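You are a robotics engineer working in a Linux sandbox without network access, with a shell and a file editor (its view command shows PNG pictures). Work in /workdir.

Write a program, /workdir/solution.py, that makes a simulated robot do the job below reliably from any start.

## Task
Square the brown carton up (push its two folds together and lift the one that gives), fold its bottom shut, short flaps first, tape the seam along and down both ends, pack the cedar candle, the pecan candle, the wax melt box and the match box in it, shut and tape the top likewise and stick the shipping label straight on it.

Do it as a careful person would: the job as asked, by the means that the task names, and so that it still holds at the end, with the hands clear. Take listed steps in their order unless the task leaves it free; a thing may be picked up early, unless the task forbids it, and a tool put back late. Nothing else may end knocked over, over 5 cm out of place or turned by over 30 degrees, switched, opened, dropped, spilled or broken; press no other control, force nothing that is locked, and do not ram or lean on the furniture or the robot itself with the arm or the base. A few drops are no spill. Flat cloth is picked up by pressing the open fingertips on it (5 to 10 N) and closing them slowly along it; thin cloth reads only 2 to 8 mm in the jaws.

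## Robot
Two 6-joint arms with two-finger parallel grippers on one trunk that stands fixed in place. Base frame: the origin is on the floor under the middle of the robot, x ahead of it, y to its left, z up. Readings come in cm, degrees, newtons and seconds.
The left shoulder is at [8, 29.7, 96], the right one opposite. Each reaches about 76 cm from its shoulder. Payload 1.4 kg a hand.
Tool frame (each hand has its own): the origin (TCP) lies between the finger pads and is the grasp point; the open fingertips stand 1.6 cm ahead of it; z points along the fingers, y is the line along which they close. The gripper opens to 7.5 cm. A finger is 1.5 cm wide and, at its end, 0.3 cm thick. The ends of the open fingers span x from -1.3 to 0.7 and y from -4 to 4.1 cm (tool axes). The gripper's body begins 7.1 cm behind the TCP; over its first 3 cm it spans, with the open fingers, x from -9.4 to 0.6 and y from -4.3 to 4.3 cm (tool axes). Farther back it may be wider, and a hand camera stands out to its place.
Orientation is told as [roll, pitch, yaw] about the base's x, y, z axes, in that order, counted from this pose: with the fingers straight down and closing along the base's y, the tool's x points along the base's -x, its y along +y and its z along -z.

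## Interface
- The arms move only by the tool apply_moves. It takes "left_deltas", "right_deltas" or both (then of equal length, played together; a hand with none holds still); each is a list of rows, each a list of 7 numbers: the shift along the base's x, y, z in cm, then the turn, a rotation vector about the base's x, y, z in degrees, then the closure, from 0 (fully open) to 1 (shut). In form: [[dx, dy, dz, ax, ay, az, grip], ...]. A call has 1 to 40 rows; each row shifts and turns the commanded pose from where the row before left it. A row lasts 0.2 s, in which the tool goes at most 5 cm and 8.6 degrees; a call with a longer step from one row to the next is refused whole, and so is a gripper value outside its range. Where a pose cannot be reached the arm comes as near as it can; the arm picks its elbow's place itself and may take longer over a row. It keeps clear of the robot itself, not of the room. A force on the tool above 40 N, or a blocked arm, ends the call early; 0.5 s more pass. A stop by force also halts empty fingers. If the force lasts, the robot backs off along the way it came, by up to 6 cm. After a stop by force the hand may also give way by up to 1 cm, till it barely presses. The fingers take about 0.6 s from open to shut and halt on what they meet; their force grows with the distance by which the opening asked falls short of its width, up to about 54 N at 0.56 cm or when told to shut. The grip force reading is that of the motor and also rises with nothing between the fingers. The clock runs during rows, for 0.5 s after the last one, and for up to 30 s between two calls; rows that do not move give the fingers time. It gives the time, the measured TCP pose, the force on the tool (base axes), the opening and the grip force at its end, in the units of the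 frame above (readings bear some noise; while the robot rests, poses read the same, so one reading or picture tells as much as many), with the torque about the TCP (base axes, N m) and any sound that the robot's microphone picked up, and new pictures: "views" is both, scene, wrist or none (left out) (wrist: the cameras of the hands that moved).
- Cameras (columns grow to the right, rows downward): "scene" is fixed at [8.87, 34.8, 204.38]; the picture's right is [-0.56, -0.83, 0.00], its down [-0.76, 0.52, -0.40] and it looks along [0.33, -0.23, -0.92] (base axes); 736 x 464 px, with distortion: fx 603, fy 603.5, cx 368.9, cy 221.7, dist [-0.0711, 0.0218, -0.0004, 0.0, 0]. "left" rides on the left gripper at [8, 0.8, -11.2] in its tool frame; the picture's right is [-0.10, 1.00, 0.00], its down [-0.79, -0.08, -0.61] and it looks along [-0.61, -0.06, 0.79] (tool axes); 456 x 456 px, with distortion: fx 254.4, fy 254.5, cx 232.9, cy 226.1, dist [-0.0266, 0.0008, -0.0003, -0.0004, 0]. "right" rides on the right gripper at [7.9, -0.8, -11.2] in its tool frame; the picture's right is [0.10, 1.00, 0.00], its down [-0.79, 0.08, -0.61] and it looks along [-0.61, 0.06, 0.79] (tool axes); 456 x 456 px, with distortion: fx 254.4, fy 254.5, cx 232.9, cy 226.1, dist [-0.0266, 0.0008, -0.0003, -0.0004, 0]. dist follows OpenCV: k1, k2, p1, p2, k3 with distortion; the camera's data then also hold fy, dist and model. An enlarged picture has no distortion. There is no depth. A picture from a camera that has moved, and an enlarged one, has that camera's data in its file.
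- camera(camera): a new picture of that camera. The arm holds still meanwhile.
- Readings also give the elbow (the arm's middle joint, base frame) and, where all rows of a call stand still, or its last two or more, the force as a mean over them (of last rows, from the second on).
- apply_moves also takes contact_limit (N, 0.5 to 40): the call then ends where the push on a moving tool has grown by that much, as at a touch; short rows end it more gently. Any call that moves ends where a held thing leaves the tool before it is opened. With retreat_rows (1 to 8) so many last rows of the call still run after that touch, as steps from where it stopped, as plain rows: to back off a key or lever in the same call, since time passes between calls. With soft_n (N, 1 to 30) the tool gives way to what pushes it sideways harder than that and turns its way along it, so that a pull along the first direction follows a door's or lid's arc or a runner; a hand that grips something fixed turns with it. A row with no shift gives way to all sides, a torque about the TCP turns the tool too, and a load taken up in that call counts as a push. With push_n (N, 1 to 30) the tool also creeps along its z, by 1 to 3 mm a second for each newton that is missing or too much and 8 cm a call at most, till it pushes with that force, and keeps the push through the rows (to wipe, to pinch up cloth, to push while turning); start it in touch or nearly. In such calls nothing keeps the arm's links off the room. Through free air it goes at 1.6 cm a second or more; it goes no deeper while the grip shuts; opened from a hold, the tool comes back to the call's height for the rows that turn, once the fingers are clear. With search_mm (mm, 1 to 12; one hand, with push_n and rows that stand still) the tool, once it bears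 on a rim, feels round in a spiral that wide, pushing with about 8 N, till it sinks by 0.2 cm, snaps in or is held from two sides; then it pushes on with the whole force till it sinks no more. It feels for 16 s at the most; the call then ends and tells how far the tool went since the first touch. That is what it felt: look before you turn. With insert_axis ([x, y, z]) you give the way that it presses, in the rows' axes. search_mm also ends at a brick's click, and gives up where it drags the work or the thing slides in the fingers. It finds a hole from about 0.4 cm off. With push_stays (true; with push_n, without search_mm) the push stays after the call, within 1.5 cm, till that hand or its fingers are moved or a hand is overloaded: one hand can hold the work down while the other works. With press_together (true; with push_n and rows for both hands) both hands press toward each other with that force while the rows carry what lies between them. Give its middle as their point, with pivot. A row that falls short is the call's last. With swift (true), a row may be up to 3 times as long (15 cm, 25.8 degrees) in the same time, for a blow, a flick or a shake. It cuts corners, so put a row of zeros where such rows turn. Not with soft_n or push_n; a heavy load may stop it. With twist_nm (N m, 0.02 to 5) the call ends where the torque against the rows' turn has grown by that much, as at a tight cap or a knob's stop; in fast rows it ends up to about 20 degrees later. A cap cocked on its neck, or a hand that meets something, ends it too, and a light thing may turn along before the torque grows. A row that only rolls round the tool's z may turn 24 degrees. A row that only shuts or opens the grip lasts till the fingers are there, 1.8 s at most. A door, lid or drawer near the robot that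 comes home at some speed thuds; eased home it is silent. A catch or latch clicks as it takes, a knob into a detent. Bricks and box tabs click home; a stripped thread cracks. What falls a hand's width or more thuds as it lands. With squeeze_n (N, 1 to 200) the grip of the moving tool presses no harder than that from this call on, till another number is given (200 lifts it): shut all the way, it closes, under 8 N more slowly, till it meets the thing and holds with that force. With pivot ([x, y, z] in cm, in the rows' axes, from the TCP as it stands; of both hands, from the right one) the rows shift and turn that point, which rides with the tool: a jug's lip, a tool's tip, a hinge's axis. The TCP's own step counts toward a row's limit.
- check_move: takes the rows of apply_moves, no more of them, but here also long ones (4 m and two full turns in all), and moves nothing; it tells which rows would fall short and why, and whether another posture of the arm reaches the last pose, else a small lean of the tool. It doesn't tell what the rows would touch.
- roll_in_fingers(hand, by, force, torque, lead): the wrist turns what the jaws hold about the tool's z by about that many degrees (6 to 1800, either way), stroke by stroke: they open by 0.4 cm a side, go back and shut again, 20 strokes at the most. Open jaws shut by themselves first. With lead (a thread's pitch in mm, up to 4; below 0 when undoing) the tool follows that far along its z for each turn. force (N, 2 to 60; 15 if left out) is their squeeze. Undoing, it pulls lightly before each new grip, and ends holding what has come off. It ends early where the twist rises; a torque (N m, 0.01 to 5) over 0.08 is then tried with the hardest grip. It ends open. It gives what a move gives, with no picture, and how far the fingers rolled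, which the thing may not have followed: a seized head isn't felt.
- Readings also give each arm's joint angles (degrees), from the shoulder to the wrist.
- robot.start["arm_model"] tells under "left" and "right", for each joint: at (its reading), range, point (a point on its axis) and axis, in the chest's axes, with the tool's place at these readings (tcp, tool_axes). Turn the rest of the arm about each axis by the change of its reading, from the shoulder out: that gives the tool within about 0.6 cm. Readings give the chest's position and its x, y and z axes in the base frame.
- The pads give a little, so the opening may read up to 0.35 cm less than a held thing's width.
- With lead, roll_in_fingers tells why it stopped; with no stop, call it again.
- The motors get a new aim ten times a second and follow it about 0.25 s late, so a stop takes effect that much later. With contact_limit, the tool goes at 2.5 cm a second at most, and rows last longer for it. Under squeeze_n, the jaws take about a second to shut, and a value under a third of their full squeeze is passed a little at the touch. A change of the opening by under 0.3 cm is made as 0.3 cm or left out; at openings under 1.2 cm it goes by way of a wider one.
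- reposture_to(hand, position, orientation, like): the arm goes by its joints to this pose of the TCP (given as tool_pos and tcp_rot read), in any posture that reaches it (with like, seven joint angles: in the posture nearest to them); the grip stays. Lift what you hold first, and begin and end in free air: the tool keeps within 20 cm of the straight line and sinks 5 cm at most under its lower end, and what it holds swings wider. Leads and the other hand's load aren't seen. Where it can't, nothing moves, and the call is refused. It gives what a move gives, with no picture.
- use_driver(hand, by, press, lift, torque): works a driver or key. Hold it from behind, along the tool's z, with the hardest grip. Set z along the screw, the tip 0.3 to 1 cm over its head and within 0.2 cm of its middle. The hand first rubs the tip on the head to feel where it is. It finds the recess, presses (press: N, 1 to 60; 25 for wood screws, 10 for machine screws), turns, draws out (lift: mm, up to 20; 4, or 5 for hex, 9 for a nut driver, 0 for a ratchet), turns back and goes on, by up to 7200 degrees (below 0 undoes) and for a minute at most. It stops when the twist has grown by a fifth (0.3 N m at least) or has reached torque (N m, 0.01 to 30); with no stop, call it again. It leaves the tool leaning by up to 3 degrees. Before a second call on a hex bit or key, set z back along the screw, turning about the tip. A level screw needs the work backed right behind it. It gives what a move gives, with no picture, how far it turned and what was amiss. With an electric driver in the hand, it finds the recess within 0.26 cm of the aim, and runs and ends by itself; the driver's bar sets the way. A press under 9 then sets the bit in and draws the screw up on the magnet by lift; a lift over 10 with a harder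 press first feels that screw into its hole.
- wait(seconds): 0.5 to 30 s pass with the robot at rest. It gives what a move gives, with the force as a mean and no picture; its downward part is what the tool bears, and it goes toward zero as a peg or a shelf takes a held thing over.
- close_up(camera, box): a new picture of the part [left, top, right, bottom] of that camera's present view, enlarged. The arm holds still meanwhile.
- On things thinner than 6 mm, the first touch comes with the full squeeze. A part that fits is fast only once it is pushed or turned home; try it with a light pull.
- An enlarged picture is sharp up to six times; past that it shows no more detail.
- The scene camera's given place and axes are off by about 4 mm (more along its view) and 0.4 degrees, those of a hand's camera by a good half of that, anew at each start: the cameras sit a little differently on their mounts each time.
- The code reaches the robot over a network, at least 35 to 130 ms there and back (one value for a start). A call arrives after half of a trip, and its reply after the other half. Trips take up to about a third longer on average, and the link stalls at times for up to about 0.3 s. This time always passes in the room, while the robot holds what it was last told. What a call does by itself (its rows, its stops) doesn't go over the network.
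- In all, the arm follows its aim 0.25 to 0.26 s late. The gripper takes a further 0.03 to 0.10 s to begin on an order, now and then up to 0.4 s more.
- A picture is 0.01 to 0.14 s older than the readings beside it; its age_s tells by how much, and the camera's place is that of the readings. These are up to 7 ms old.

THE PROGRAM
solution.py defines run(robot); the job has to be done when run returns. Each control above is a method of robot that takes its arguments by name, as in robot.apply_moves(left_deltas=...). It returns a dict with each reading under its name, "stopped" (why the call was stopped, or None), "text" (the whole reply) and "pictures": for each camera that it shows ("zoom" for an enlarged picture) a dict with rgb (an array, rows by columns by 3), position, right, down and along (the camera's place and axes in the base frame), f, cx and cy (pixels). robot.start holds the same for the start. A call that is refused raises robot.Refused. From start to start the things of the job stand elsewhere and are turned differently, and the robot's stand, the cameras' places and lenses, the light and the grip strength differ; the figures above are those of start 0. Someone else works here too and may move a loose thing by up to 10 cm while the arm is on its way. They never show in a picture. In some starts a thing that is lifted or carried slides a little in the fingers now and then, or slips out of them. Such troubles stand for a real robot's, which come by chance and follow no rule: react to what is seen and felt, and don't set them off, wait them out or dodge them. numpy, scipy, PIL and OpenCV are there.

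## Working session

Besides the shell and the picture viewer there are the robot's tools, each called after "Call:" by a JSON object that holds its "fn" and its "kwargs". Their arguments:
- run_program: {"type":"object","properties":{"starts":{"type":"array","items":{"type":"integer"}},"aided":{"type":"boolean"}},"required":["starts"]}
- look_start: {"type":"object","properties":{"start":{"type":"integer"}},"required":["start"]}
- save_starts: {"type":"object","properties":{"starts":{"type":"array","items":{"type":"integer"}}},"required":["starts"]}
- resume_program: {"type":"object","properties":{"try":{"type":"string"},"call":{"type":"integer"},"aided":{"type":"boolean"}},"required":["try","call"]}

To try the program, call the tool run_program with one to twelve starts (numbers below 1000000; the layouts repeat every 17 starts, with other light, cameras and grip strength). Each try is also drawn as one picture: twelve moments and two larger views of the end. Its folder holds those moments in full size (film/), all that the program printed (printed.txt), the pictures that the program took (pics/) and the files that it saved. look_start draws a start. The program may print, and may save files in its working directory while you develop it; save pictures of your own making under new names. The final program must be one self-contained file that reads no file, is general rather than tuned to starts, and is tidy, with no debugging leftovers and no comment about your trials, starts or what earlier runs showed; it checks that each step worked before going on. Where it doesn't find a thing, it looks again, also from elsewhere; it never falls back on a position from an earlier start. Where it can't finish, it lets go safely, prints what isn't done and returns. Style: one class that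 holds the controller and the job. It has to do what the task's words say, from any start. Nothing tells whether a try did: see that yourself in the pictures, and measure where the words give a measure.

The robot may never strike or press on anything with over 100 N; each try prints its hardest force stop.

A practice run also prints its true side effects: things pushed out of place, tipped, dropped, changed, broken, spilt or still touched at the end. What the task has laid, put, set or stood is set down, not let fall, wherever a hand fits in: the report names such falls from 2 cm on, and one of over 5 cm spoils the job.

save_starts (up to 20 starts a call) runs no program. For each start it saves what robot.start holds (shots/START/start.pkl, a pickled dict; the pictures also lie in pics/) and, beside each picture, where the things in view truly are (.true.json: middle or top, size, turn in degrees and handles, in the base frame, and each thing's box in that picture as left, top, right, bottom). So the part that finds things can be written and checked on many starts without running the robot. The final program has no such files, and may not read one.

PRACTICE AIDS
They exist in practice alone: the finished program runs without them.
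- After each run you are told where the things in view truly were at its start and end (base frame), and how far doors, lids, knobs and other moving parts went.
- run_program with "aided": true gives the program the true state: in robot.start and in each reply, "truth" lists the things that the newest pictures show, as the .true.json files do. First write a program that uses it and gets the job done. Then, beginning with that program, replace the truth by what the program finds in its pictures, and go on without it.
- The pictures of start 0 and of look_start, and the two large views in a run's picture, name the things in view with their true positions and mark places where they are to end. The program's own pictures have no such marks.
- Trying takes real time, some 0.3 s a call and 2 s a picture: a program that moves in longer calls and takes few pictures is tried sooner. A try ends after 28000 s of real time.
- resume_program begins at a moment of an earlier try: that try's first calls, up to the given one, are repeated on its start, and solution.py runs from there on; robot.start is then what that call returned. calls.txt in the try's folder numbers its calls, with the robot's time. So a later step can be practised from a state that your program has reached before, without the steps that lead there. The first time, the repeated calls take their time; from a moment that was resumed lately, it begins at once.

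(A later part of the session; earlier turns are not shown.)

```bash
cd /workdir && cat src/p0_geom.py
```

```text
"""Makes up a flat carton, packs it, tapes it and labels it with a two-armed robot.

Lengths are in cm, angles in degrees, forces in N. Poses are 4 x 4 matrices in the base frame.
"""
import contextlib
import itertools
import re

import cv2
import numpy as np
from scipy.optimize import least_squares
from scipy.sparse.csgraph import dijkstra
from scipy.spatial.transform import Rotation

X, Y, Z = np.eye(3)
DOWN = np.diag([-1., 1., -1.])
SIDE = {'left': 1, 'right': -1}
OTHER = {'left': 'right', 'right': 'left'}
TABLE, TRAY = 76., 76.4
FREE_AIR, ATTEMPTS = 3., 4
NO_LOAD, NO_WEIGHT = np.zeros((0, 4)), (0., np.zeros(3))

# The arms. Joints: swing, shoulder, elbow, wrist pitch, wrist yaw, roll.
SHOULDER_OUT, UPPER_ARM, FOREARM, WRIST_LINK = 2., 26.4, 25.22, 7.4
WRIST = np.array([-4.4, 0, -16.63])
FINGERTIP = np.array([0, 0, 1.6])
TIP_BALLS = 16
PALM = np.array([.65, 0, -2.2])
JOINT_LOW = np.array([-140, -88, 3, -74.2, -88, -118])
JOINT_HIGH = np.array([140, 118, 161.2, 101.8, 88, 118])
LINK_GUARD = np.array([.6, .3, 1.1, 2.9, 1, 0, 0, 0, 0, 1.5, 1])
JOINT_STIFFNESS = np.array([80., 80, 80, 10, 10, 10])
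# How large the errors usually are. An arm's: six joint offsets, its camera's shift and turn, its base's shift and tilt.
ARM_ERRORS = np.array([1, 1, 1, 2.5, 2, 2, .2, .2, .25, .25, .25, .25, .8, .8, .5, .6, .6])
SCENE_ERRORS = np.array([.4, .4, .5, .35, .35, .35])
JOINT_PLAY = .2
GOOD_FIT, POOR_FIT = .58, .42
CAMERA, SIGHT = np.array([8, 0, -11.2]), np.array([-.22, 0, .975])

# The carton. Its frame has x toward the left wall, y toward the back wall and z toward the top.
LENGTH, WIDTH, CARD, FLAP = 21., 14.5, .35, 7.35
LONG_HINGE, SHORT_HINGE = 5.1, 4.7
LONG_WALLS = ('front', 'back')
WALLS = {'front': LENGTH, 'back': LENGTH, 'left': WIDTH, 'right': WIDTH}
HINGE = {wall: LONG_HINGE if wall in LONG_WALLS else SHORT_HINGE for wall in WALLS}
REACH, FLOOR = LONG_HINGE + FLAP, CARD / 2 - SHORT_HINGE
FLAT, OVERBEND = 2., 135.
ENTRY_GAP, FOLD_LEANS = .7, {'left': (-27, -22), 'right': (-5, -13, 5)}
PINCH, LIGHT_PINCH, PINCH_ROLL, ITEM_SQUEEZE = 8., 6., 15., 14.
# The way of the fingers astride a wall: how far below its hinge, and how far inside of it.
ASTRIDE = (-8, .8), (-5.5, .8), (-3, 1.2), (-1, 1.6), (.4, 1.6), (1.8, 1.6), (3.2, 1.6), (3.2, .4)

# The tape gun. Its frame has its origin at the head end of the handle, x toward the head and z along the roll's axis.
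GUN_HEIGHT, GUN_WEIGHT, HANDLE_WIDTH = 2.9, 5., 2.2
HUB, HUB_RADIUS, HANDLE = np.array([5.9, 2.8, 2.5]), 3.67, np.array([-6.5, 0, 0])
GUN_CENTRE, ROLLER, ROLLER_RADIUS = np.array([4., 1, 0]), np.array([16.55, -3.3, 0]), 1.2
GUN_BALLS = np.array([(x, 0, 0, 1.7) for x in (-11.5, -9, -6.5, -4, -1.5)]
                     + [(6.15 + 2.7 * np.cos(a), 2.7 + 2.7 * np.sin(a), 0, 3.1) for a in np.arange(8) * np.pi / 4]
                     + [(x, y, z, 1.3) for x, y in ((1, -1.3), (8, -2), (13, -2), (16.5, -3.3)) for z in (-1.7, 1.7)])

# The roller's way round the seam: along it, above it, the gun's lean, and the push along the seam and down.
ONTO_THE_TOP = [(3, 5, -40, 0, 0), (3, 3, -40, 0, 0), (3, 1.2, -40, 0, 0), (3, 1.2, -40, 0, 8)]
UP_THE_WALL = [(-15, -6, 0, 0, 0), (-13.5, -6, 3, 0, 0), (-12.05, -6, 6, 0, 0), (-12.05, -6, 6, 6, 0),
               (-12.05, -3, 6, 6, 0), (-12.05, -1, 6, 4, 0), (-12.05, .4, 6, 1.8, 0), (-10, 1.3, 4, 0, 0),
               (-8.5, 1.2, -1, 0, 8), (-6.8, 1.2, -9, 0, 10), (-5, 1.2, -17, 0, 10), (-1, 1.2, -31, 0, 10), (3, 1.2, -40, 0, 9)]
DOWN_THE_WALL = [(6, 1.2, -45, 0, 8), (9.5, 1.2, -50, 0, 6.5), (11.5, 1, -52, 0, 3), (12.05, -.5, -52, -1.5, 0),
                 (12.05, -2, -52, -5, 0), (12.05, -5.5, -52, -6, 0)]
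CUT = [(12.05, -5.2, -42, -6, 0), (12.2, -5, -31, -7, 0), (12.6, -5, -19, -7, 0), (16, -5, -15, 0, 0), (18, -1, -10, 0, 0)]

# The label lies on its feeder. Its frame has x toward its far end.
LABEL_LENGTH, LABEL_WIDTH, LABEL_HEIGHT, LABEL_BITE = 11.4, 7.6, 83.5, 1.3
LABEL_DROOP, LABEL_DIP, LABEL_ASIDE, DAB = 16., 30., 2.6, 7.

# Colours as the direction and its spread in the plane of log(red / green) and log(blue / green).
HUES = {'green': (-138, 25), 'orange': (-54, 14), 'red': (-10, 17), 'purple': (55, 35), 'teal': (178, 20)}
CARD_TINT = np.array([.21, -.33, 4.8])


def vec(*values):
    return np.array(values, float)


def unit(v):
    return v / np.linalg.norm(v, axis=-1, keepdims=True)


def sin(degrees):
    return np.sin(np.radians(degrees))


def cos(degrees):
    return np.cos(np.radians(degrees))


def heading(v):
    return np.degrees(np.arctan2(v[1], v[0]))


def wrap(degrees, period=360):
    return (degrees + period / 2) % period - period / 2


def rot(axis, degrees):
    return Rotation.from_rotvec(unit(np.asarray(axis, float)) * degrees, degrees=True).as_matrix()


def rotvec(R):
    return Rotation.from_matrix(R).as_rotvec(degrees=True)


def axes(z, x):
    """The rotation whose z is the given one and whose x is as near to the given one as can be."""
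    z = unit(np.asarray(z, float))
    x = unit(x - z * np.dot(x, z))
    return np.column_stack([x, np.cross(z, x), z])


def pose(position=(0, 0, 0), R=np.eye(3)):
    M = np.eye(4)
    M[:3, :3], M[:3, 3] = R, position
    return M


def tip_pose(point, R, aside=0.):
    """The tool pose that has the end of the fingers, or a place so far aside of it along y, at this point."""
    return pose(point - R @ (FINGERTIP + aside * Y), R)


def leaning(yaw=0., outward=0., leftward=0.):
    """The tool's axes with the fingers swung from straight down, all then turned by the yaw."""
    return rot(Z, yaw) @ rot(X, leftward) @ rot(Y, -outward) @ DOWN


def nudge(p, point):
    """A shift by the first three values and a turn about the point by the last three."""
    return pose(point + p[:3], Rotation.from_rotvec(p[3:], degrees=True).as_matrix()) @ pose(-point)


def apply(M, points):
    return np.asarray(points, float) @ M[:3, :3].T + M[:3, 3]


def inverse(M):
    return np.linalg.inv(M)


def shifted(M, step):
    return pose(step) @ M


def backed(M, distance):
    return M @ pose((0, 0, -distance))


def turned(M, point, axis, degrees):
    R = rot(axis, degrees)
    return pose(point - R @ point, R) @ M


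def blend(A, B, s):
    turn = Rotation.from_rotvec(s * rotvec(B[:3, :3] @ A[:3, :3].T), degrees=True).as_matrix()
    return pose(A[:3, 3] + s * (B[:3, 3] - A[:3, 3]), turn @ A[:3, :3])


def steps_between(A, B, step, turn):
    far = max(np.linalg.norm(B[:3, 3] - A[:3, 3]) / step, np.linalg.norm(rotvec(B[:3, :3] @ A[:3, :3].T)) / turn)
    return max(1, int(np.ceil(far - 1e-6)))


def densified(poses, step=3., turn=10.):
    out = [poses[0]]
    for A, B in zip(poses, poses[1:]):
        n = steps_between(A, B, step, turn)
        out += [blend(A, B, k / n) for k in range(1, n + 1)]
    return np.array(out)


def in_step(paths, step, turn):
    """Cuts the hands' paths into equally many short steps, so that they reach their waypoints together."""
    rows = {hand: [path[0]] for hand, path in paths.items()}
    for i in range(max(map(len, paths.values())) - 1):
        legs = {hand: (path[min(i, len(path) - 1)], path[min(i + 1, len(path) - 1)]) for hand, path in paths.items()}
        n = max(steps_between(A, B, step, turn) for A, B in legs.values())
        for hand, (A, B) in legs.items():
            rows[hand] += [blend(A, B, k / n) for k in range(1, n + 1)]
    return rows


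def arm_base(hand):
    return vec(6, 30 * SIDE[hand], 96)


def solve_joints(hand, M, offsets=0., give=0.):
    """The joint angles for tool poses, and how far inside their limits they are (below 0: out of reach).

    Give: the degrees that the wrist's joints have to keep in hand in order to press.
    """
    R = M[..., :3, :3]
    wrist = M[..., :3, 3] + R @ WRIST - arm_base(hand)
    swing = np.arctan2(wrist[..., 1], wrist[..., 0])
    out = np.stack([np.cos(swing), np.sin(swing), 0 * swing], -1)
    z = R[..., 2]
    pitch = np.arctan2((z * out).sum(-1), -z[..., 2])
    r = (wrist * out).sum(-1) - SHOULDER_OUT - WRIST_LINK * np.sin(pitch)
    up = wrist[..., 2] + WRIST_LINK * np.cos(pitch)
    span = np.hypot(r, up)
    elbow = np.arccos(np.clip((span ** 2 - UPPER_ARM ** 2 - FOREARM ** 2) / (2 * UPPER_ARM * FOREARM), -1, 1))
    shoulder = np.arctan2(r, up) - np.arctan2(FOREARM * np.sin(elbow), UPPER_ARM + FOREARM * np.cos(elbow))
    k = out * np.cos(pitch)[..., None] + Z * np.sin(pitch)[..., None]
    yaw = np.arcsin(np.clip((z * np.cross(Z, out)).sum(-1), -1, 1))
    roll = np.arctan2((R[..., 1] * k).sum(-1), -(R[..., 0] * k).sum(-1))
    q = wrap(np.degrees(np.stack([swing, shoulder, elbow, np.pi - pitch - shoulder - elbow, yaw, roll], -1)))
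    margin = (np.minimum(q - offsets - JOINT_LOW, JOINT_HIGH - q + offsets) - give * (np.arange(6) > 2)).min(-1)
    return q, np.minimum(margin, 15 * (UPPER_ARM + FOREARM - 0.5 - span))


def arm_frames(hand, q):
    """The tool poses for joint angles, with a point on each joint's axis and that axis."""
    swing, shoulder, elbow, bend, yaw, roll = np.radians(np.moveaxis(q, -1, 0))[..., None]
    out = X * np.cos(swing) + Y * np.sin(swing)
    side = np.cross(Z, out)
    link = lambda a: out * np.sin(a) + Z * np.cos(a)
    total = shoulder + elbow + bend
    p0 = arm_base(hand) + 0 * out
    p1 = p0 + SHOULDER_OUT * out
    p2 = p1 + UPPER_ARM * link(shoulder)
    p3 = p2 + FOREARM * link(shoulder + elbow)
    p4 = p3 + WRIST_LINK * link(total)
    k = link(total - np.pi / 2)
    z = link(total) * np.cos(yaw) + side * np.sin(yaw)
    x = -k * np.cos(roll) - np.cross(z, k) * np.sin(roll)
    M = np.zeros(q.shape[:-1] + (4, 4))
    M[..., :3, :3] = np.stack([x, np.cross(z, x), z], -1)
    M[..., :3, 3] = p4 - M[..., :3, :3] @ WRIST
    M[..., 3, 3] = 1
    return M, np.stack([p0, p1, p2, p3, p4, p4], -2), np.stack([Z + 0 * z, side, side, side, k, z], -2)


def loaded(hand, M, force, point=None):
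    """The command that leaves the soft arm at M while the tool exerts this force at the point."""
    q = solve_joints(hand, M)[0]
    _, points, joint_axes = arm_frames(hand, q)
    point = apply(M, FINGERTIP) if point is None else point
    torque = np.cross(joint_axes, point - points) @ force / 100
    return arm_frames(hand, np.clip(q + np.degrees(torque / JOINT_STIFFNESS), JOINT_LOW + 1, JOINT_HIGH - 1))[0]


def base_error(hand, errors):
    return nudge(np.r_[errors[12:], 0], arm_base(hand))


def true_pose(hand, read, errors):
    """Where the tool truly is when the arm, which has these errors, reads that pose."""
    return base_error(hand, errors) @ arm_frames(hand, solve_joints(hand, read)[0] + errors[:6])[0]


def read_pose(hand, true, errors):
    return arm_frames(hand, solve_joints(hand, inverse(base_error(hand, errors)) @ true)[0] - errors[:6])[0]


def camera_error(hand, read, errors):
    """The motion that takes the hand's camera from where it is read to where it truly is."""
    return true_pose(hand, read, errors) @ nudge(errors[6:12], CAMERA) @ inverse(read)


def hand_balls(hand, gap):
    """Balls (x, y, z, radius in the tool frame) that cover the fingers, the gripper's body and its camera."""
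    balls = []
    for z, out, radius, xs in ((1.35, .15, .25, (-.35, .35)), (0, .3, .35, (.25, -.6, -1.3)),
                               (-2, .55, .6, (0, -1.5, -3)), (-4.3, 1.1, 1, (-.4, -2.5, -4.5)),
                               (-5.8, 1.9, 1, (-.4, -3, -6, -8.5))):
        balls += [(x, s * (gap / 2 + out), z, radius) for s in (-1, 1) for x in xs]
    balls += [(x, y, -7.5, 1.3) for x in (-.6, -4.4, -8.2) for y in (-3.1, 0, 3.1)]
    balls += [(-8.3, 0, -9.5, 1.5), (-4.4, 0, -10.5, 3), (-4.4, 0, -13.5, 3.1), (-4.4, 0, -16.6, 3.3)]
    balls += [(x, SIDE[hand] * .5, -11.5, .7) for x in (1, 2.5, 4, 5.5)] + [(8.7, SIDE[hand] * .8, -11.8, 1.8)]
    return np.array(balls)


def arm_balls(hand, q, tool_balls):
    """Balls in the base frame that cover the arm, after those that ride on its tool."""
    M, points, joint_axes = arm_frames(hand, q)
    shoulder, elbow, pitch, wrist = np.moveaxis(points[..., 1:5, :], -2, 0)
    k, along = joint_axes[..., 4, :], unit(pitch - elbow)
    knee = elbow + 5.8 * np.cross(along, joint_axes[..., 2, :]) + 1.4 * along
    links = [(wrist + 5.3 * k, 3.7), ((wrist + 4 * k + pitch) / 2, 3.7), (pitch, 4.4), (elbow, 5), (knee, 4.6)]
    links += [(knee + (pitch - knee) * t, 3.9) for t in (.2, .4, .6, .8)]
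    links += [(elbow + (shoulder - elbow) * t, 3.9) for t in (.2, .4)]
    riding = np.einsum('...ij,kj->...ki', M[..., :3, :3], tool_balls[:, :3]) + M[..., None, :3, 3]
    centres = np.concatenate([riding, np.stack([p for p, _ in links], -2)], -2)
    radii = np.r_[tool_balls[:, 3], [r for _, r in links]]
    return np.concatenate([centres, np.broadcast_to(radii[:, None], centres.shape[:-1] + (1,))], -1)


def box_gap(balls, box):
    """The least distance from the balls to a box given as (pose of its middle, half sizes)."""
    M, half = box
    d = np.abs((balls[..., :3] - M[:3, 3]) @ M[:3, :3]) - half
    return (np.linalg.norm(np.maximum(d, 0), axis=-1) + np.minimum(d.max(-1), 0) - balls[..., 3]).min(-1)


def arm_gap(balls, others):
    """The least distance between two arms, less what the robot itself keeps free round their links."""
    r, s = (b[..., 3] + np.r_[np.zeros(b.shape[-2] - len(LINK_GUARD)), LINK_GUARD] for b in (balls, others))
    d = np.linalg.norm(balls[..., :, None, :3] - others[..., None, :, :3], axis=-1)
    return (d - r[..., :, None] - s[..., None, :]).min((-1, -2))


def box_corners(M, half):
    return apply(M, np.array(list(itertools.product((-1, 1), repeat=3))) * half)


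def spun(degrees, axis=2):
    """A turn about the frame's x, y or z as a pose."""
    M, (i, j) = np.eye(4), ((1, 2), (2, 0), (0, 1))[axis]
    M[[i, i, j, j], [i, j, i, j]] = cos(degrees), -sin(degrees), sin(degrees), cos(degrees)
    return M


def wall_frame(wall, angle=90.):
    """The pose of the middle of a wall's inner face in the carton's frame, y inward."""
    if wall in LONG_WALLS:
        side = 1 if wall == 'back' else -1
        return pose(side * WIDTH / 2 * vec(-cos(angle), sin(angle), 0)) @ spun(90 + 90 * side)
    return pose(SIDE[wall] * LENGTH / 2 * X) @ spun(90 + 90 * SIDE[wall] - angle)


def flap_frame(wall, end, fold=0., angle=90.):
    """A flap's pose at the middle of its hinge: x along it, y toward its inner side, z out to its edge."""
    return wall_frame(wall, angle) @ pose((0, -CARD / 2, end * HINGE[wall]), np.diag([end, 1., end])) @ spun(-fold, 0)


def carton_plates(K, folds=None, angle=90.):
    """The walls and flaps as boxes. Folds holds the flaps' angles by (wall, end); end is 1 on top, -1 below."""
    plates = {}
    for wall, width in WALLS.items():
        plates['carton ' + wall] = (K @ wall_frame(wall, angle) @ pose((0, -CARD / 2, 0)), vec(width / 2, CARD / 2, HINGE[wall]))
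        for end in (1, -1):
            flap = flap_frame(wall, end, (folds or {}).get((wall, end), 0.), angle) @ pose((0, 0, FLAP / 2))
            plates[f'carton {wall} {end}'] = (K @ flap, vec(width / 2 - .3, CARD / 2, FLAP / 2))
    return plates


def plate_corners(plates):
    return np.concatenate([box_corners(*plate) for plate in plates.values()])


def plate_points(plates):
    grid = np.array([(x, 0, z) for x in np.linspace(-1, 1, 7) for z in (-1, 0, 1)])
    return np.concatenate([apply(M, grid * half) for M, half in plates.values()])


def apart(K, other):
    """By how many cm two poses of the carton differ."""
    return np.linalg.norm(apply(K, np.diag((10, 7, 7))) - apply(other, np.diag((10, 7, 7))), axis=1).max()


def standing(K, folds=None, angle=90.):
    """The carton's pose raised or lowered so that it rests on the table."""
    return shifted(K, (TABLE - plate_corners(carton_plates(K, folds, angle))[:, 2].min()) * Z)


def lying(flat, angle):
    """The carton's pose while it lies on its front wall, whose frame has x toward the top flaps."""
    return flat @ pose((0, -WIDTH / 2 * cos(angle), CARD + WIDTH / 2 * sin(angle)), np.column_stack([Y, Z, X]))


def lying_frame(K, angle):
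    """The frame of the front wall on which the carton lies."""
    return K @ inverse(lying(np.eye(4), angle))


def carry_path(start, end, corners, lift=1., count=12):
    """Carton poses from start to end with its length level and its lowest corner just clear of the table."""
    path, yaw = [], wrap(heading(end[:, 0]) - heading(start[:, 0]))
    for s in np.linspace(0, 1, count):
        K = blend(start, turned(end, end[:3, 3], Z, -yaw), s)
        K = turned(K, K[:3, 3], Z, s * yaw)
        path.append(shifted(K, (TABLE + lift * min(1, 6 * s, 6 - 6 * s) - apply(K, corners)[:, 2].min()) * Z))


def turning_holds(start, end):
    """Where to hold the carton so that its own weight turns it: low down, on the side that is to rise."""
    return [pose((0, 4, 3) * (end[2, :3] - low * start[2, :3])) for low in (.7, .3)]


def sliding_holds(K):
    """Where to hold the standing carton in order to slide it: by its short walls, or else by its long ones."""
    return [pose(2 * Z), pose(2 * Z) @ spun(90 * np.sign(K[1, 1]))]


def pinch_span(hold):
    return np.abs(hold[:2, 0]) @ (LENGTH, WIDTH) + 2 * CARD + .6


def project(picture, points):
    """The pixels at which a picture shows these points."""
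    d = np.asarray(points, float) - picture['position']
    depth = np.maximum(d @ picture['along'], 1e-3)
    x, y = d @ picture['right'] / depth, d @ picture['down'] / depth
    if picture.get('dist') is not None:
        k1, k2, p1, p2, k3 = picture['dist']
        r = np.minimum(x * x + y * y, 2.5)
        g = 1 + r * (k1 + r * (k2 + r * k3))
        x, y = x * g + 2 * p1 * x * y + p2 * (r + 2 * x * x), y * g + p1 * (r + 2 * y * y) + 2 * p2 * x * y
    return np.stack([picture['f'] * x + picture['cx'], picture.get('fy', picture['f']) * y + picture['cy']], -1)


def in_view(picture, points, border=2):
    pixels = project(picture, points)
    return ((pixels > border).all(-1) & (pixels < np.array(picture['rgb'].shape[1::-1]) - 1 - border).all(-1)
            & (unit(points - picture['position']) @ picture['along'] > .55))


def moved_picture(picture, M):
    """The picture as if its camera stood moved by M."""
    turn = {name: M[:3, :3] @ picture[name] for name in ('right', 'down', 'along')}
    return {**picture, **turn, 'position': apply(M, picture['position'])}


def rays(picture, pixels):
    pixels = np.asarray(pixels, float)
    K = np.array([[picture['f'], 0, picture['cx']], [0, picture.get('fy', picture['f']), picture['cy']], [0, 0, 1]])
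    dist = None if picture.get('dist') is None else np.array(picture['dist'], float)
    n = cv2.undistortPoints(pixels.reshape(-1, 1, 2), K, dist).reshape(pixels.shape)
    return n[..., :1] * np.array(picture['right']) + n[..., 1:] * np.array(picture['down']) + picture['along']


def on_plane(picture, pixels, height):
    d = rays(picture, pixels)
    return picture['position'] + d * ((height - picture['position'][2]) / d[..., 2:])


def seen_at(picture, image, points):
    """The values of an image of the picture's size at a grid of points in space; zero outside of it."""
    pixels = project(picture, points).astype(np.float32)
    return cv2.remap(image, pixels[..., 0], pixels[..., 1], cv2.INTER_LINEAR)


def grid(frame, xs, ys, z=0.):
    return apply(frame, np.stack(np.broadcast_arrays(xs[:, None], ys[None, :], z), -1))


def tint(picture, blur=1.):
    """For each pixel: the logs of red and of blue over green, and the log of green."""
    logs = np.log(cv2.GaussianBlur(picture['rgb'].astype(np.float32), (0, 0), blur) + 6)
    return np.dstack([logs[..., 0] - logs[..., 1], logs[..., 2] - logs[..., 1], logs[..., 1]])


def card_colour(picture, points):
    """The tint that the picture shows at these points of the carton."""
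    samples = seen_at(picture, tint(picture), points[None])[0]
    samples = samples[(samples[:, 0] > .05) & (samples[:, 1] < -.15)]
    return np.median(samples[samples[:, 0] <= np.quantile(samples[:, 0], .7)], axis=0) if len(samples) else CARD_TINT


def card_likeness(picture, card):
    """From 1 where a pixel has the card's tint, to -1; 0 on the robot's black parts."""
    tints = tint(picture)
    apart = np.hypot((tints[..., 0] - card[0]) / .115, (tints[..., 1] - card[1]) / .22)
    black = (tints[..., 2] < card[2] - .45) & (np.hypot(tints[..., 0], tints[..., 1]) < .22)
    return np.where(black, 0, np.clip(2.5 * (1 - apart), -1, 1)).astype(np.float32)


def card_views(pictures, points):
    """The pictures, each with its pixels' likeness to what it shows at these points of the carton."""
    return [(picture, card_likeness(picture, card_colour(picture, points))) for picture in pictures]


def palm_pose(K, end, wall, style, angle):
    """The pose of a hand whose fingers lie with their flat side on a flap's edge.

    Style: the place along the flap, the fingers' heading off the inward one, their dip at first and at last, the roll.
    """
    along, across, first, last, roll = np.moveaxis(np.asarray(style, float), -1, 0)
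    dip = first + (last - first) * np.clip((angle - 40) / 45, 0, 1)
    R = Rotation.from_euler('ZXZ', np.stack([across, -90 - dip, 90 + roll], -1), degrees=True).as_matrix()
    edge = apply(flap_frame(wall, end, angle), np.stack(np.broadcast_arrays(along, -CARD / 2, FLAP), -1))
    M = np.zeros(R.shape[:-2] + (4, 4))
    M[..., :3, :3], M[..., :3, 3], M[..., 3, 3] = R, apply(inverse(flap_frame(wall, end)), edge) - R @ PALM, 1
    return K @ flap_frame(wall, end) @ M


def creasing_path(K, flap, style):
    """The poses of a hand that goes astride a wall. Style: the place along the wall, the lean along it and at first across it, the roll."""
    along, lean, across, roll = style
    turn = lambda depth: spun(across * np.interp(depth, [-8, 3.2], [1, .15]), 0) @ spun(lean, 1) @ pose(R=DOWN) @ spun(roll)
    return K @ flap_frame(*flap) @ [tip_pose(vec(along, middle, -depth), turn(depth)[:3, :3]) for depth, middle in ASTRIDE]


def seam_frame(K, end):
    """The pose of the middle of the seam at this end: x along it, z out of the carton."""
    return K @ pose((0, 0, end * (LONG_HINGE + CARD / 2)), np.diag([1., end, end]))


def gun_grip(tilt, along, facing):
    """The tool's pose in the gun's frame: tilted toward the head, its camera on that side (facing 1) or behind (-1)."""
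    return pose((along, 0, 0), axes(vec(sin(tilt), 0, -cos(tilt)), facing * X))


def gun_on(seam, along, height, lean):
    """The gun's pose with its roller at this place over the seam, the handle leaning back by so many degrees."""
    R = np.column_stack([vec(sin(lean), 0, -cos(lean)), vec(-cos(lean), 0, -sin(lean)), Y])
    return seam @ pose(vec(along, 0, height) - R @ ROLLER, R)


def moved_balls(M, balls):
    return np.c_[apply(M, balls[:, :3]), balls[:, 3]]


def label_grip(roll, turn, slid=(0, 0, 0)):
    """The tool's pose in the frame of the label's pinched end. Slid: how far it has shifted along and across, and turned."""
    return pose((*slid[:2], 0)) @ spun(turn + slid[2]) @ tip_pose(np.zeros(3), axes(X, roll * Y))


def label_end(label, dip, raised=0.):
    """The frame of the pinched end of the label, which dips by so many degrees and is raised about the far end by so many."""
    chord = LABEL_LENGTH - LABEL_BITE - np.interp(raised, [20, 45], [0, .2])
    return label @ pose(LABEL_LENGTH / 2 * X + chord * vec(-cos(raised), 0, sin(raised))) @ spun(dip, 1)


def hanging_label(droop):
    """Points along the sides of the label in the frame of its pinched end, from which it bends down by so many degrees."""
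    slopes = droop * (1 - np.linspace(.95, .05, 10) ** 3)
    line = np.cumsum(np.c_[cos(slopes), 0 * slopes, -sin(slopes)], 0) * (LABEL_LENGTH - LABEL_BITE) / 10
    return np.concatenate([np.vstack([-LABEL_BITE * X, line]) + side * LABEL_WIDTH / 2 * Y for side in (-1, 1)])
```

```bash
cd /workdir && cat src/p0_vis.py
```

```text
def first_hits(origin, directions, boxes):
    """For each ray: how far it runs before it meets a box (infinite where it meets none), and that face's normal."""
    frames, halves = map(np.array, zip(*boxes))
    start = np.einsum('bji,bj->bi', frames[:, :3, :3], origin - frames[:, :3, 3])
    d = np.einsum('bji,nj->nbi', frames[:, :3, :3], directions) + 1e-12
    near, far = (-np.sign(d) * halves - start) / d, (np.sign(d) * halves - start) / d
    length = np.where((near.max(-1) < far.min(-1)) & (far.min(-1) > 0), near.max(-1), np.inf)
    ray, box = np.arange(len(d)), length.argmin(1)
    return length[ray, box], frames[box, :3, near[ray, box].argmax(-1)]


def hidden(eye, points, balls):
    """Whether one of the balls lies between the eye and each point."""
    d, to_ball = points - eye, balls[:, :3] - eye
    along = unit(d) @ to_ball.T
    across = (to_ball ** 2).sum(1) - along ** 2
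    return ((across < balls[:, 3] ** 2) & (along > 3) & (along < np.linalg.norm(d, axis=-1)[..., None])).any(-1)


def shown(picture, points):
    """Whether the points lie in the picture and the robot does not hide them."""
    return in_view(picture, points) & ~hidden(picture['position'], points, picture['balls'])


def edge_samples(boxes, spacing):
    """Points along the boxes' edges: the box's number, the point in units of its half sizes, and the edge's axis."""
    rows = []
    for number, (_, half) in enumerate(boxes):
        for axis in range(3):
            count = int(2 * half[axis] / spacing)
            rows += [(number, *np.roll((t, a, b), axis), axis) for a in (-1, 1) for b in (-1, 1)
                     for t in (2 * np.arange(count) + 1) / max(count, 1) - 1]
    rows = np.array(rows)
    return rows[:, 0].astype(int), rows[:, 1:4], rows[:, 4].astype(int)


def on_boxes(boxes, numbers, local):
    frames, halves = map(np.array, zip(*boxes))
    return np.einsum('nij,nj->ni', frames[numbers, :3, :3], local * halves[numbers]) + frames[numbers, :3, 3]


def visible_edges(picture, boxes, spacing):
    """The edge samples that the picture shows, their normals in it, and whether they lie on the outline (normal outward)."""
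    numbers, local, axis = edge_samples(boxes, spacing)
    points, eye = on_boxes(boxes, numbers, local), picture['position']
    pixels = project(picture, points)
    tangents = project(picture, on_boxes(boxes, numbers, local + .01 * np.eye(3)[axis])) - pixels
    normals = unit(tangents[:, ::-1] * (1, -1) + 1e-9)
    distance = np.linalg.norm(points - eye, axis=1)
    step = (.12 * picture['f'] / distance)[:, None] * normals
    ways = [unit(rays(picture, pixels + side * step)) for side in (-1, 1)]
    (before, one), (after, other) = (first_hits(eye, way, boxes) for way in ways)
    outline = np.isinf(before) != np.isinf(after)
    gap = np.abs(((ways[0] * before.clip(0, 1e3)[:, None] - ways[1] * after.clip(0, 1e3)[:, None]) * one).sum(1))
    inner = np.isfinite(before + after) & ((np.abs((one * other).sum(1)) < .93) | (gap > .3))
    keep = (outline | inner) & (first_hits(eye, unit(points - eye), boxes)[0] > distance - .1) & shown(picture, points)
    normals[np.isinf(before)] *= -1
    return numbers[keep], local[keep], normals[keep], outline[keep]


def edge_evidence(picture, likeness, pixels, normals, outline, offsets):
    """From 0 to 1: how much the picture looks like each edge sample at each of its offsets along the normal."""
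    pitch = np.abs(offsets[:, 1] - offsets[:, 0]).mean()
    layers = np.dstack([tint(picture, max(.7, .6 * pitch)), likeness])
    along = normals[:, None, ::-1] * (1, -1)
    lines = [(pixels[:, None] + offsets[..., None] * normals[:, None] + s * pitch * along).astype(np.float32)
             for s in (-4, -2, 0, 2, 4)]
    values = np.mean([cv2.remap(layers, line[..., 0], line[..., 1], cv2.INTER_LINEAR, borderMode=cv2.BORDER_REPLICATE)
                      for line in lines], 0)
    side = lambda width, way: np.mean([np.roll(values, -way * k, 1) for k in range(1, width + 1)], 0)
    contrast = np.linalg.norm((side(1, 1) - side(1, -1))[..., :3] * (3, 2, 1), axis=-1)
    contrast = contrast / (contrast + .15)
    inside, outside = side(4, -1)[..., 3], side(4, 1)[..., 3]
    evidence = np.where(outline[:, None], (.3 + .7 * contrast) * np.clip(inside - outside, 0, 1.2) + .3 * contrast * inside.clip(0),
                        .7 * contrast * np.maximum(inside, outside).clip(0))
    evidence[:, :4] = evidence[:, -4:] = 0
    return evidence


def fit_boxes(views, build, guess, spread, reaches, random, spacing=1.):
    """The parameters for which the boxes that build makes of them lie on the edges in the pictures, and how well (0 to 1).

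    Views: pictures with the likeness of their pixels to the thing. Reaches: cm searched in each round.
    """
    guess, spread = np.array(guess, float), np.array(spread, float)
    best, bins = guess, 24
    for reach in reaches:
        boxes, moved = build(best), [build(best + step) for step in np.diag(.02 * spread)]
        slopes, evidence = [], []
        for picture, likeness in views:
            numbers, local, normals, outline = visible_edges(picture, boxes, spacing)
            if len(numbers) < 8:
                continue
            points = on_boxes(boxes, numbers, local)
            pixels = project(picture, points)
            pitch = np.maximum(.5, reach / bins * picture['f'] / ((points - picture['position']) @ picture['along']))
            slopes.append([((project(picture, on_boxes(b, numbers, local)) - pixels) * normals).sum(1) / pitch / .02 for b in moved])
            evidence.append(edge_evidence(picture, likeness, pixels, normals, outline, pitch[:, None] * np.arange(-bins - 4, bins + 5)))
        if not slopes:
            return guess, 0.
        slopes, evidence = np.hstack(slopes), np.vstack(evidence)
        step, quality = climb(slopes, evidence, (best - guess) / spread, random)
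        best = best + step * spread
    return best, quality


def outline_match(views, boxes):
    """Up to 1: how well the pictures show the thing just inside the boxes' outline, and something else just outside."""
    matches = []
    for picture, likeness in views:
        numbers, local, normals, outline = visible_edges(picture, boxes, 1.)
        if outline.any():
            points = on_boxes(boxes, numbers, local)
            pixels, step = project(picture, points), .6 * picture['f'] * normals / ((points - picture['position']) @ picture['along'])[:, None]
            inside, outside = (cv2.remap(likeness, *(pixels + way * step).astype(np.float32).T[:, None], cv2.INTER_LINEAR)[0] for way in (-1, 1))
            clear = np.isinf(first_hits(picture['position'], unit(rays(picture, pixels + step)), boxes)[0])
            matches.extend((inside - outside)[outline & clear] / 2)
    return np.mean(matches or 0)


def climb(slopes, evidence, strayed, random):
    """The step of the parameters, in units of their spread, that gathers the most evidence, sought from coarse to fine."""
    count, width = evidence.shape
    places, rows = np.arange(width), np.arange(count)
    shape = np.linalg.inv(np.eye(len(slopes)) + slopes @ slopes.T / count / (width / 6) ** 2)
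    steps = random.multivariate_normal(0 * strayed, shape, 1500) * random.uniform(.2, 1.5, (1500, 1))
    steps[0] = 0
    for blur in (4, 3, 2, 1.5, 1, 1, .7, .7):
        field = (evidence[:, None] * np.exp(-.5 * ((places[:, None] - places) / blur) ** 2)).max(-1)
        at = np.clip(steps @ slopes + width // 2, 0, width - 1.001)
        low = at.astype(int)
        gathered = (field[rows, low] * (low + 1 - at) + field[rows, low + 1] * (at - low)).sum(1)
        order = np.argsort(((steps + strayed) ** 2).sum(1) * .25 - gathered)[:60]
        kept, quality = steps[order], gathered[order[0]] / count
        jitter = random.normal(size=(600, len(slopes))) * (random.random((600, len(slopes))) < .3) @ np.linalg.cholesky(shape).T
        pairs = kept[random.integers(60, size=(3, 600))]
        steps = np.vstack([kept, pairs[0] + .6 * (pairs[1] - pairs[2]) + .12 * blur * jitter])
    return kept[0], quality


def colour_masks(picture, colour):
    """Masks of the pixels that have this colour, from a lenient one to a strict one."""
    red, blue, light = np.moveaxis(tint(picture, .8), -1, 0)
    strength = np.hypot(red, blue)
    if colour == 'white':
        return [(strength < .17) & (light > level) for level in (4.85, 5.1, 5.3)]
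    hue, spread = HUES[colour]
    near = np.abs(wrap(np.degrees(np.arctan2(blue, red)) - hue)) < spread
    return [near & (strength > level) for level in (.13, .25, .42, .62)]


def colour_likeness(picture, colour):
    """From 1 where a pixel has this colour to -1 where it has another; 0 on the robot's black parts."""
    red, blue, light = np.moveaxis(tint(picture, .8), -1, 0)
    hue, spread = HUES[colour]
    strength, off = np.hypot(red, blue), np.abs(wrap(np.degrees(np.arctan2(blue, red)) - hue))
    likeness = np.minimum(2.5 * (1 - off / spread), 8 * (strength - .3)).clip(-1, 1)
    return np.where((strength < .22) & (light < 4.4), 0, likeness).astype(np.float32)


def blobs(picture, colour):
    """The rays to the convex outlines of this colour's patches that lie wholly in the picture."""
    for mask in colour_masks(picture, colour):
        for contour in cv2.findContours(mask.astype(np.uint8), cv2.RETR_EXTERNAL, cv2.CHAIN_APPROX_SIMPLE)[0]:
            hull = cv2.convexHull(contour)[:, 0]
            if cv2.contourArea(hull) > 60 and hull.min() > 0 and (hull.max(0) < np.array(mask.shape[::-1]) - 1).all():
                yield rays(picture, hull)


def fit_outline(picture, outline, build, spread):
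    """The parameters for which the convex shape that build makes of them has this outline, and the misfit in cm."""
    middle = unit(unit(outline).mean(0))
    frame = axes(middle, picture['right'])
    ways = frame[:, :2] @ np.array([cos(np.arange(0, 360, 15)), sin(np.arange(0, 360, 15))])
    extent = lambda d: (d / (d @ middle)[:, None] @ ways).max(0)
    distance = (build(np.zeros(len(spread))).mean(0) - picture['position']) @ middle
    misfit = lambda p: (extent(build(p[1:] * spread) - picture['position']) - extent(outline)) * distance + .06 * p[0]
    p = least_squares(lambda p: np.r_[misfit(p) / .12, p], np.zeros(len(spread) + 1), diff_step=1e-3, max_nfev=15).x
    return p[1:] * spread, np.sqrt(np.mean(misfit(p) ** 2))


def sightings(picture, colour, shape):
    """The places, turned about the vertical, at which a patch of this colour fits the shape, each with its misfit in cm."""
    size = cv2.contourArea(cv2.convexHull(shape[:, :2].astype(np.float32)))
    for outline in blobs(picture, colour):
        if outline[:, 2].max() > -.3:
            continue
        flat = (picture['position'] + outline * (shape[:, 2].mean() - picture['position'][2]) / outline[:, 2:])[:, :2]
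        centre, (long, short), yaw = cv2.minAreaRect(flat.astype(np.float32))
        if .6 * size < long * short < 3.5 * size:
            place = lambda p: pose((centre[0] + p[0], centre[1] + p[1], 0)) @ spun(yaw + 90 * (short > long) + p[2])
            p, misfit = fit_outline(picture, outline, lambda p: apply(place(p), shape), vec(3, 3, 30))
            yield misfit, place(p)


def disc(radius, x, y, z):
    return np.array([(x + radius * cos(a), y + radius * sin(a), z) for a in range(0, 360, 10)])


def block(length, width, low, high):
    return box_corners(pose((0, 0, (low + high) / 2)), vec(length, width, high - low) / 2)


def flat_carton(picture):
    """The frame of the flat carton's front wall where the picture looks most like it, and how much it does (up to 1)."""
    xs, ys = np.arange(10, 85, .5), np.arange(-60, 60, .5)
    points = grid(np.eye(4), xs, ys, TABLE + .7)
    red, blue, _ = np.moveaxis(seen_at(picture, tint(picture), points), -1, 0)
    visible = shown(picture, points)
    brown = visible & (red > .1) & (blue < -.2)
    if brown.sum() < 2000:
        return None, 0.
    light = np.quantile(red[brown], .08) + .07
    likeness = np.where(brown & (red < light), 1, -1).astype(np.float32) * visible
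    found = []
    for yaw in range(-45, 46, 5):
        local = np.abs(grid(spun(-yaw), *[np.arange(-26, 26.1, .5)] * 2))
        beyond = np.maximum(local[..., 0] - REACH, local[..., 1] - (LENGTH + WIDTH) / 2)
        inside, ring = beyond < 0, (beyond > 0) & (beyond < 3)
        score = cv2.filter2D(likeness, -1, .7 * inside / inside.sum() - .3 * ring / ring.sum(), borderType=cv2.BORDER_CONSTANT)
        found.append((score.max(), yaw, *points.reshape(-1, 3)[score.argmax()][:2]))
    score, yaw, x, y = max(found)
    return pose((x, y, TABLE)) @ spun(yaw) @ pose((0, WIDTH / 2, 0)), score


def likeliest_shift(picture, likeness, points, doubt):
    """The shift along x and y and the turn, within the doubt in cm, that put the most of these points on the thing."""
    shifts = np.array(list(itertools.product(*[np.linspace(-doubt, doubt, 1 + 2 * int(doubt / 1.5 + .5))] * 2, (0,))))
    points, found = points[::2], []
    for yaw in np.linspace(-3, 3, 7) * min(12, 1.5 * doubt):
        moved = apply(turned(np.eye(4), points.mean(0), Z, yaw), points) + shifts[:, None]
        scores = (seen_at(picture, likeness, moved) * shown(picture, moved)).mean(1) - .002 * np.linalg.norm(shifts, axis=1)
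        found.append((scores.max() - .0005 * abs(yaw), *shifts[scores.argmax(), :2], yaw))
    return max(found)[1:]


def solve_errors(sights, middle):
    """From sights of the carton: the errors of its place (3), the scene camera (6) and each arm, and each sight's misfit."""
    usual = np.r_[2, 2, 3, SCENE_ERRORS, ARM_ERRORS, ARM_ERRORS]
    columns = {'scene': np.r_[:9], 'left': np.r_[:3, 9:26], 'right': np.r_[:3, 26:43]}

    def misfit(sight, p):
        camera, read, picture, points, pixels, normals = sight
        error = camera_error(camera, read, p[3:]) if camera in SIDE else nudge(p[3:], picture['position'])
        moved = apply(inverse(error) @ nudge(vec(p[0], p[1], 0, 0, 0, p[2]), middle), points)
        return ((project(picture, moved) - pixels) * normals).sum(1)

    p, misfits = 0 * usual, np.ones(len(sights))
    for _ in range(4):
        A, b = np.diag(usual ** -2), -p / usual ** 2
        for sight, before in zip(sights, misfits):
            k = columns[sight[0]]
            r = misfit(sight, p[k])
            J = np.array([misfit(sight, p[k] + .01 * step) - r for step in np.eye(len(k))]).T / .01
            play = JOINT_PLAY * J[:, 3:9] * (sight[0] in SIDE)
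            weighted = min(1, 2.5 / before) ** 3 * np.linalg.solve(np.eye(len(r)) * len(r) / 8 + play @ play.T, J)
            A[np.ix_(k, k)] += J.T @ weighted
            b[k] -= weighted.T @ r
        p = p + np.linalg.solve(A, b)
        misfits = [np.sqrt(np.mean(misfit(sight, p[columns[sight[0]]]) ** 2)) for sight in sights]
    return p, misfits


ITEMS = {'match box': ('red', block(6.6, 4, 0, 2.2), vec(6.6, 4, 2.2)),
         'wax melt box': ('purple', block(7, 4.8, 0, 2.8), vec(7, 4.8, 2.8)),
         'cedar candle': ('green', disc(2.35, 0, 0, 3.8), vec(5.4, 5.4, 3.8)),
         'pecan candle': ('orange', disc(2.35, 0, 0, 3.8), vec(5.4, 5.4, 3.8))}
# Where the goods go in the carton, clear of the short flaps' sweep: x and y as they are set down, and how far they are
# then pushed along y. The hand has room in the carton while its fingertips are no farther out along x than FARTHEST_OUT.
BERTHS = {'match box': (4.5, .3, 3.3), 'wax melt box': (-2.5, .3, 4.55),
          'cedar candle': (2.15, -2.8, -1.75), 'pecan candle': (-2.25, -1.2, 0)}
FARTHEST_OUT = 2.5
GUN_RED = [(pose(HANDLE), vec(6.5, 1.05, 1.05))] + [(pose(HUB) @ spun(a), HUB_RADIUS * vec(.988, .197, .002)) for a in np.arange(8) * 22.5]
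CARRY_GRIP, WORK_GRIP = gun_grip(12, -3.5, -1), gun_grip(10, -1.5, 1)


def top_of(picture, name, floor, half):
    """The place on a floor of these half sizes where the picture looks most like the thing's top, and how much (up to 1)."""
    colour, _, size = ITEMS[name]
    xs, ys, steps = (np.arange(-reach, reach + .01, .125) for reach in (*half, 4.5))
    likeness = seen_at(picture, colour_likeness(picture, colour), grid(floor, xs, ys, size[2]))
    found = []
    for yaw in [0] if 'candle' in name else range(-90, 90, 3):
        local = grid(spun(-yaw), steps, steps)[..., :2]
        if 'candle' in name:
            coloured, plain = (np.abs(np.linalg.norm(local, axis=-1) - radius) < .13 for radius in (2.05, 2.57))
        else:
            coloured, plain = (np.abs((size[:2] / 2 - np.abs(local)).min(-1) - depth) < .17 for depth in (.15, .7))
        score = cv2.filter2D(likeness, -1, (coloured / coloured.sum() - plain / plain.sum()) / 2, borderType=cv2.BORDER_REPLICATE)
        i, j = np.unravel_index(score.argmax(), score.shape)
        found.append((score.max(), xs[i], ys[j], yaw))
    score, x, y, yaw = max(found)
    return pose((x, y, size[2] / 2)) @ spun(yaw), score


def item_grip(name, yaw, tilt, side=0.):
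    """The tool's pose in the frame of the thing that it holds; off its middle if its berth is farther out than the hand gets."""
    back, height = max(abs(BERTHS[name][0]) - FARTHEST_OUT, 0), max(ITEMS[name][2][2] / 2 - 1.8, -.3)
    return spun(yaw) @ spun(side, 0) @ tip_pose(vec(.2 - back, 0, height), rot(X, 180) @ rot(Y, tilt))


def item_balls(name):
    half = ITEMS[name][2] / 2
    rim = disc(half[0] - .7, 0, 0, 0)[::3] if 'candle' in name else block(*(2 * half[:2] - 1.2), 0, 0)[::2]
    return np.array([(x, y, z, .7) for x, y, _ in rim for z in (.7 - half[2], half[2] - .7)])


def tilt_inside(out):
    """The hand's tilt away from its camera that keeps it midway between the short flaps, so far out from the middle."""
    return 6 + 3 * min(out, FARTHEST_OUT)


def lean_inside(name, y):
    """The hand's lean to its side that keeps the wrist midway between the long flaps while the fingers are at y."""
    return np.sign(BERTHS[name][0]) * np.degrees(np.arcsin((y - 2.9) / 19))


def fingers_inside(name, x, y, height):
    """The tool's pose in the carton's frame, turned as for this thing's berth, with the fingertips over the floor there."""
    side = np.sign(BERTHS[name][0])
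    return (pose((x, y, FLOOR + height)) @ spun(180 * (side < 0)) @ spun(lean_inside(name, y), 0)
            @ tip_pose(np.zeros(3), rot(X, 180) @ rot(Y, tilt_inside(side * x))))


def berth(name, grip):
    """The tool's pose in the carton's frame as the thing, held with this grip, meets the floor at its berth."""
    x, y, *_ = BERTHS[name]
    hand = fingers_inside(name, x, y, 0)
    balls = moved_balls(hand @ inverse(grip), item_balls(name))
    return shifted(hand, np.r_[(x, y) - balls[:, :2].mean(0), FLOOR - (balls[:, 2] - balls[:, 3]).min()])


def pushed_side(name, M):
    """Where a finger meets the thing, which lies at M in the carton, in order to push it on; and how far it has yet to go."""
    x, y, far = BERTHS[name]
    way, half = np.sign(far), ITEMS[name][2][1] / 2
    at = np.sign(x) * np.clip(np.sign(x) * M[0, 3] + .3, 1.8, max(FARTHEST_OUT + .6, np.sign(x) * M[0, 3] - 2.2))
    side = M[1, 3] + ((at - M[0, 3]) * M[1, 0] - way * half) / max(M[0, 0], .6)
    return at, side, way * (y + far - way * half - side)


def tape_share(picture, frame, xs):
    """At which share of those places along the frame's x that the picture shows there is tape on both sides of the line."""
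    points = grid(frame, xs, vec(-5.5, -4.5, 4.5, 5.5, -.7, .7))
    colours = seen_at(picture, tint(picture, 1.5), points)[..., :2]
    visible = shown(picture, points)
    if not visible[:, :4].any() or not visible[:, 4:].all(1).any():
        return 0.
    card = np.median(colours[:, :4][visible[:, :4]], axis=0)
    return (np.linalg.norm(colours[:, 4:] - card, axis=-1).min(1) > .13)[visible[:, 4:].all(1)].mean()


def quarters(K):
    """By how many quarter turns the carton is tumbled: 0 with its top up, 1 on its front wall, 2 with its bottom up."""
    return round(heading((K[2, 2], K[2, 1])) / 90) % 4
```

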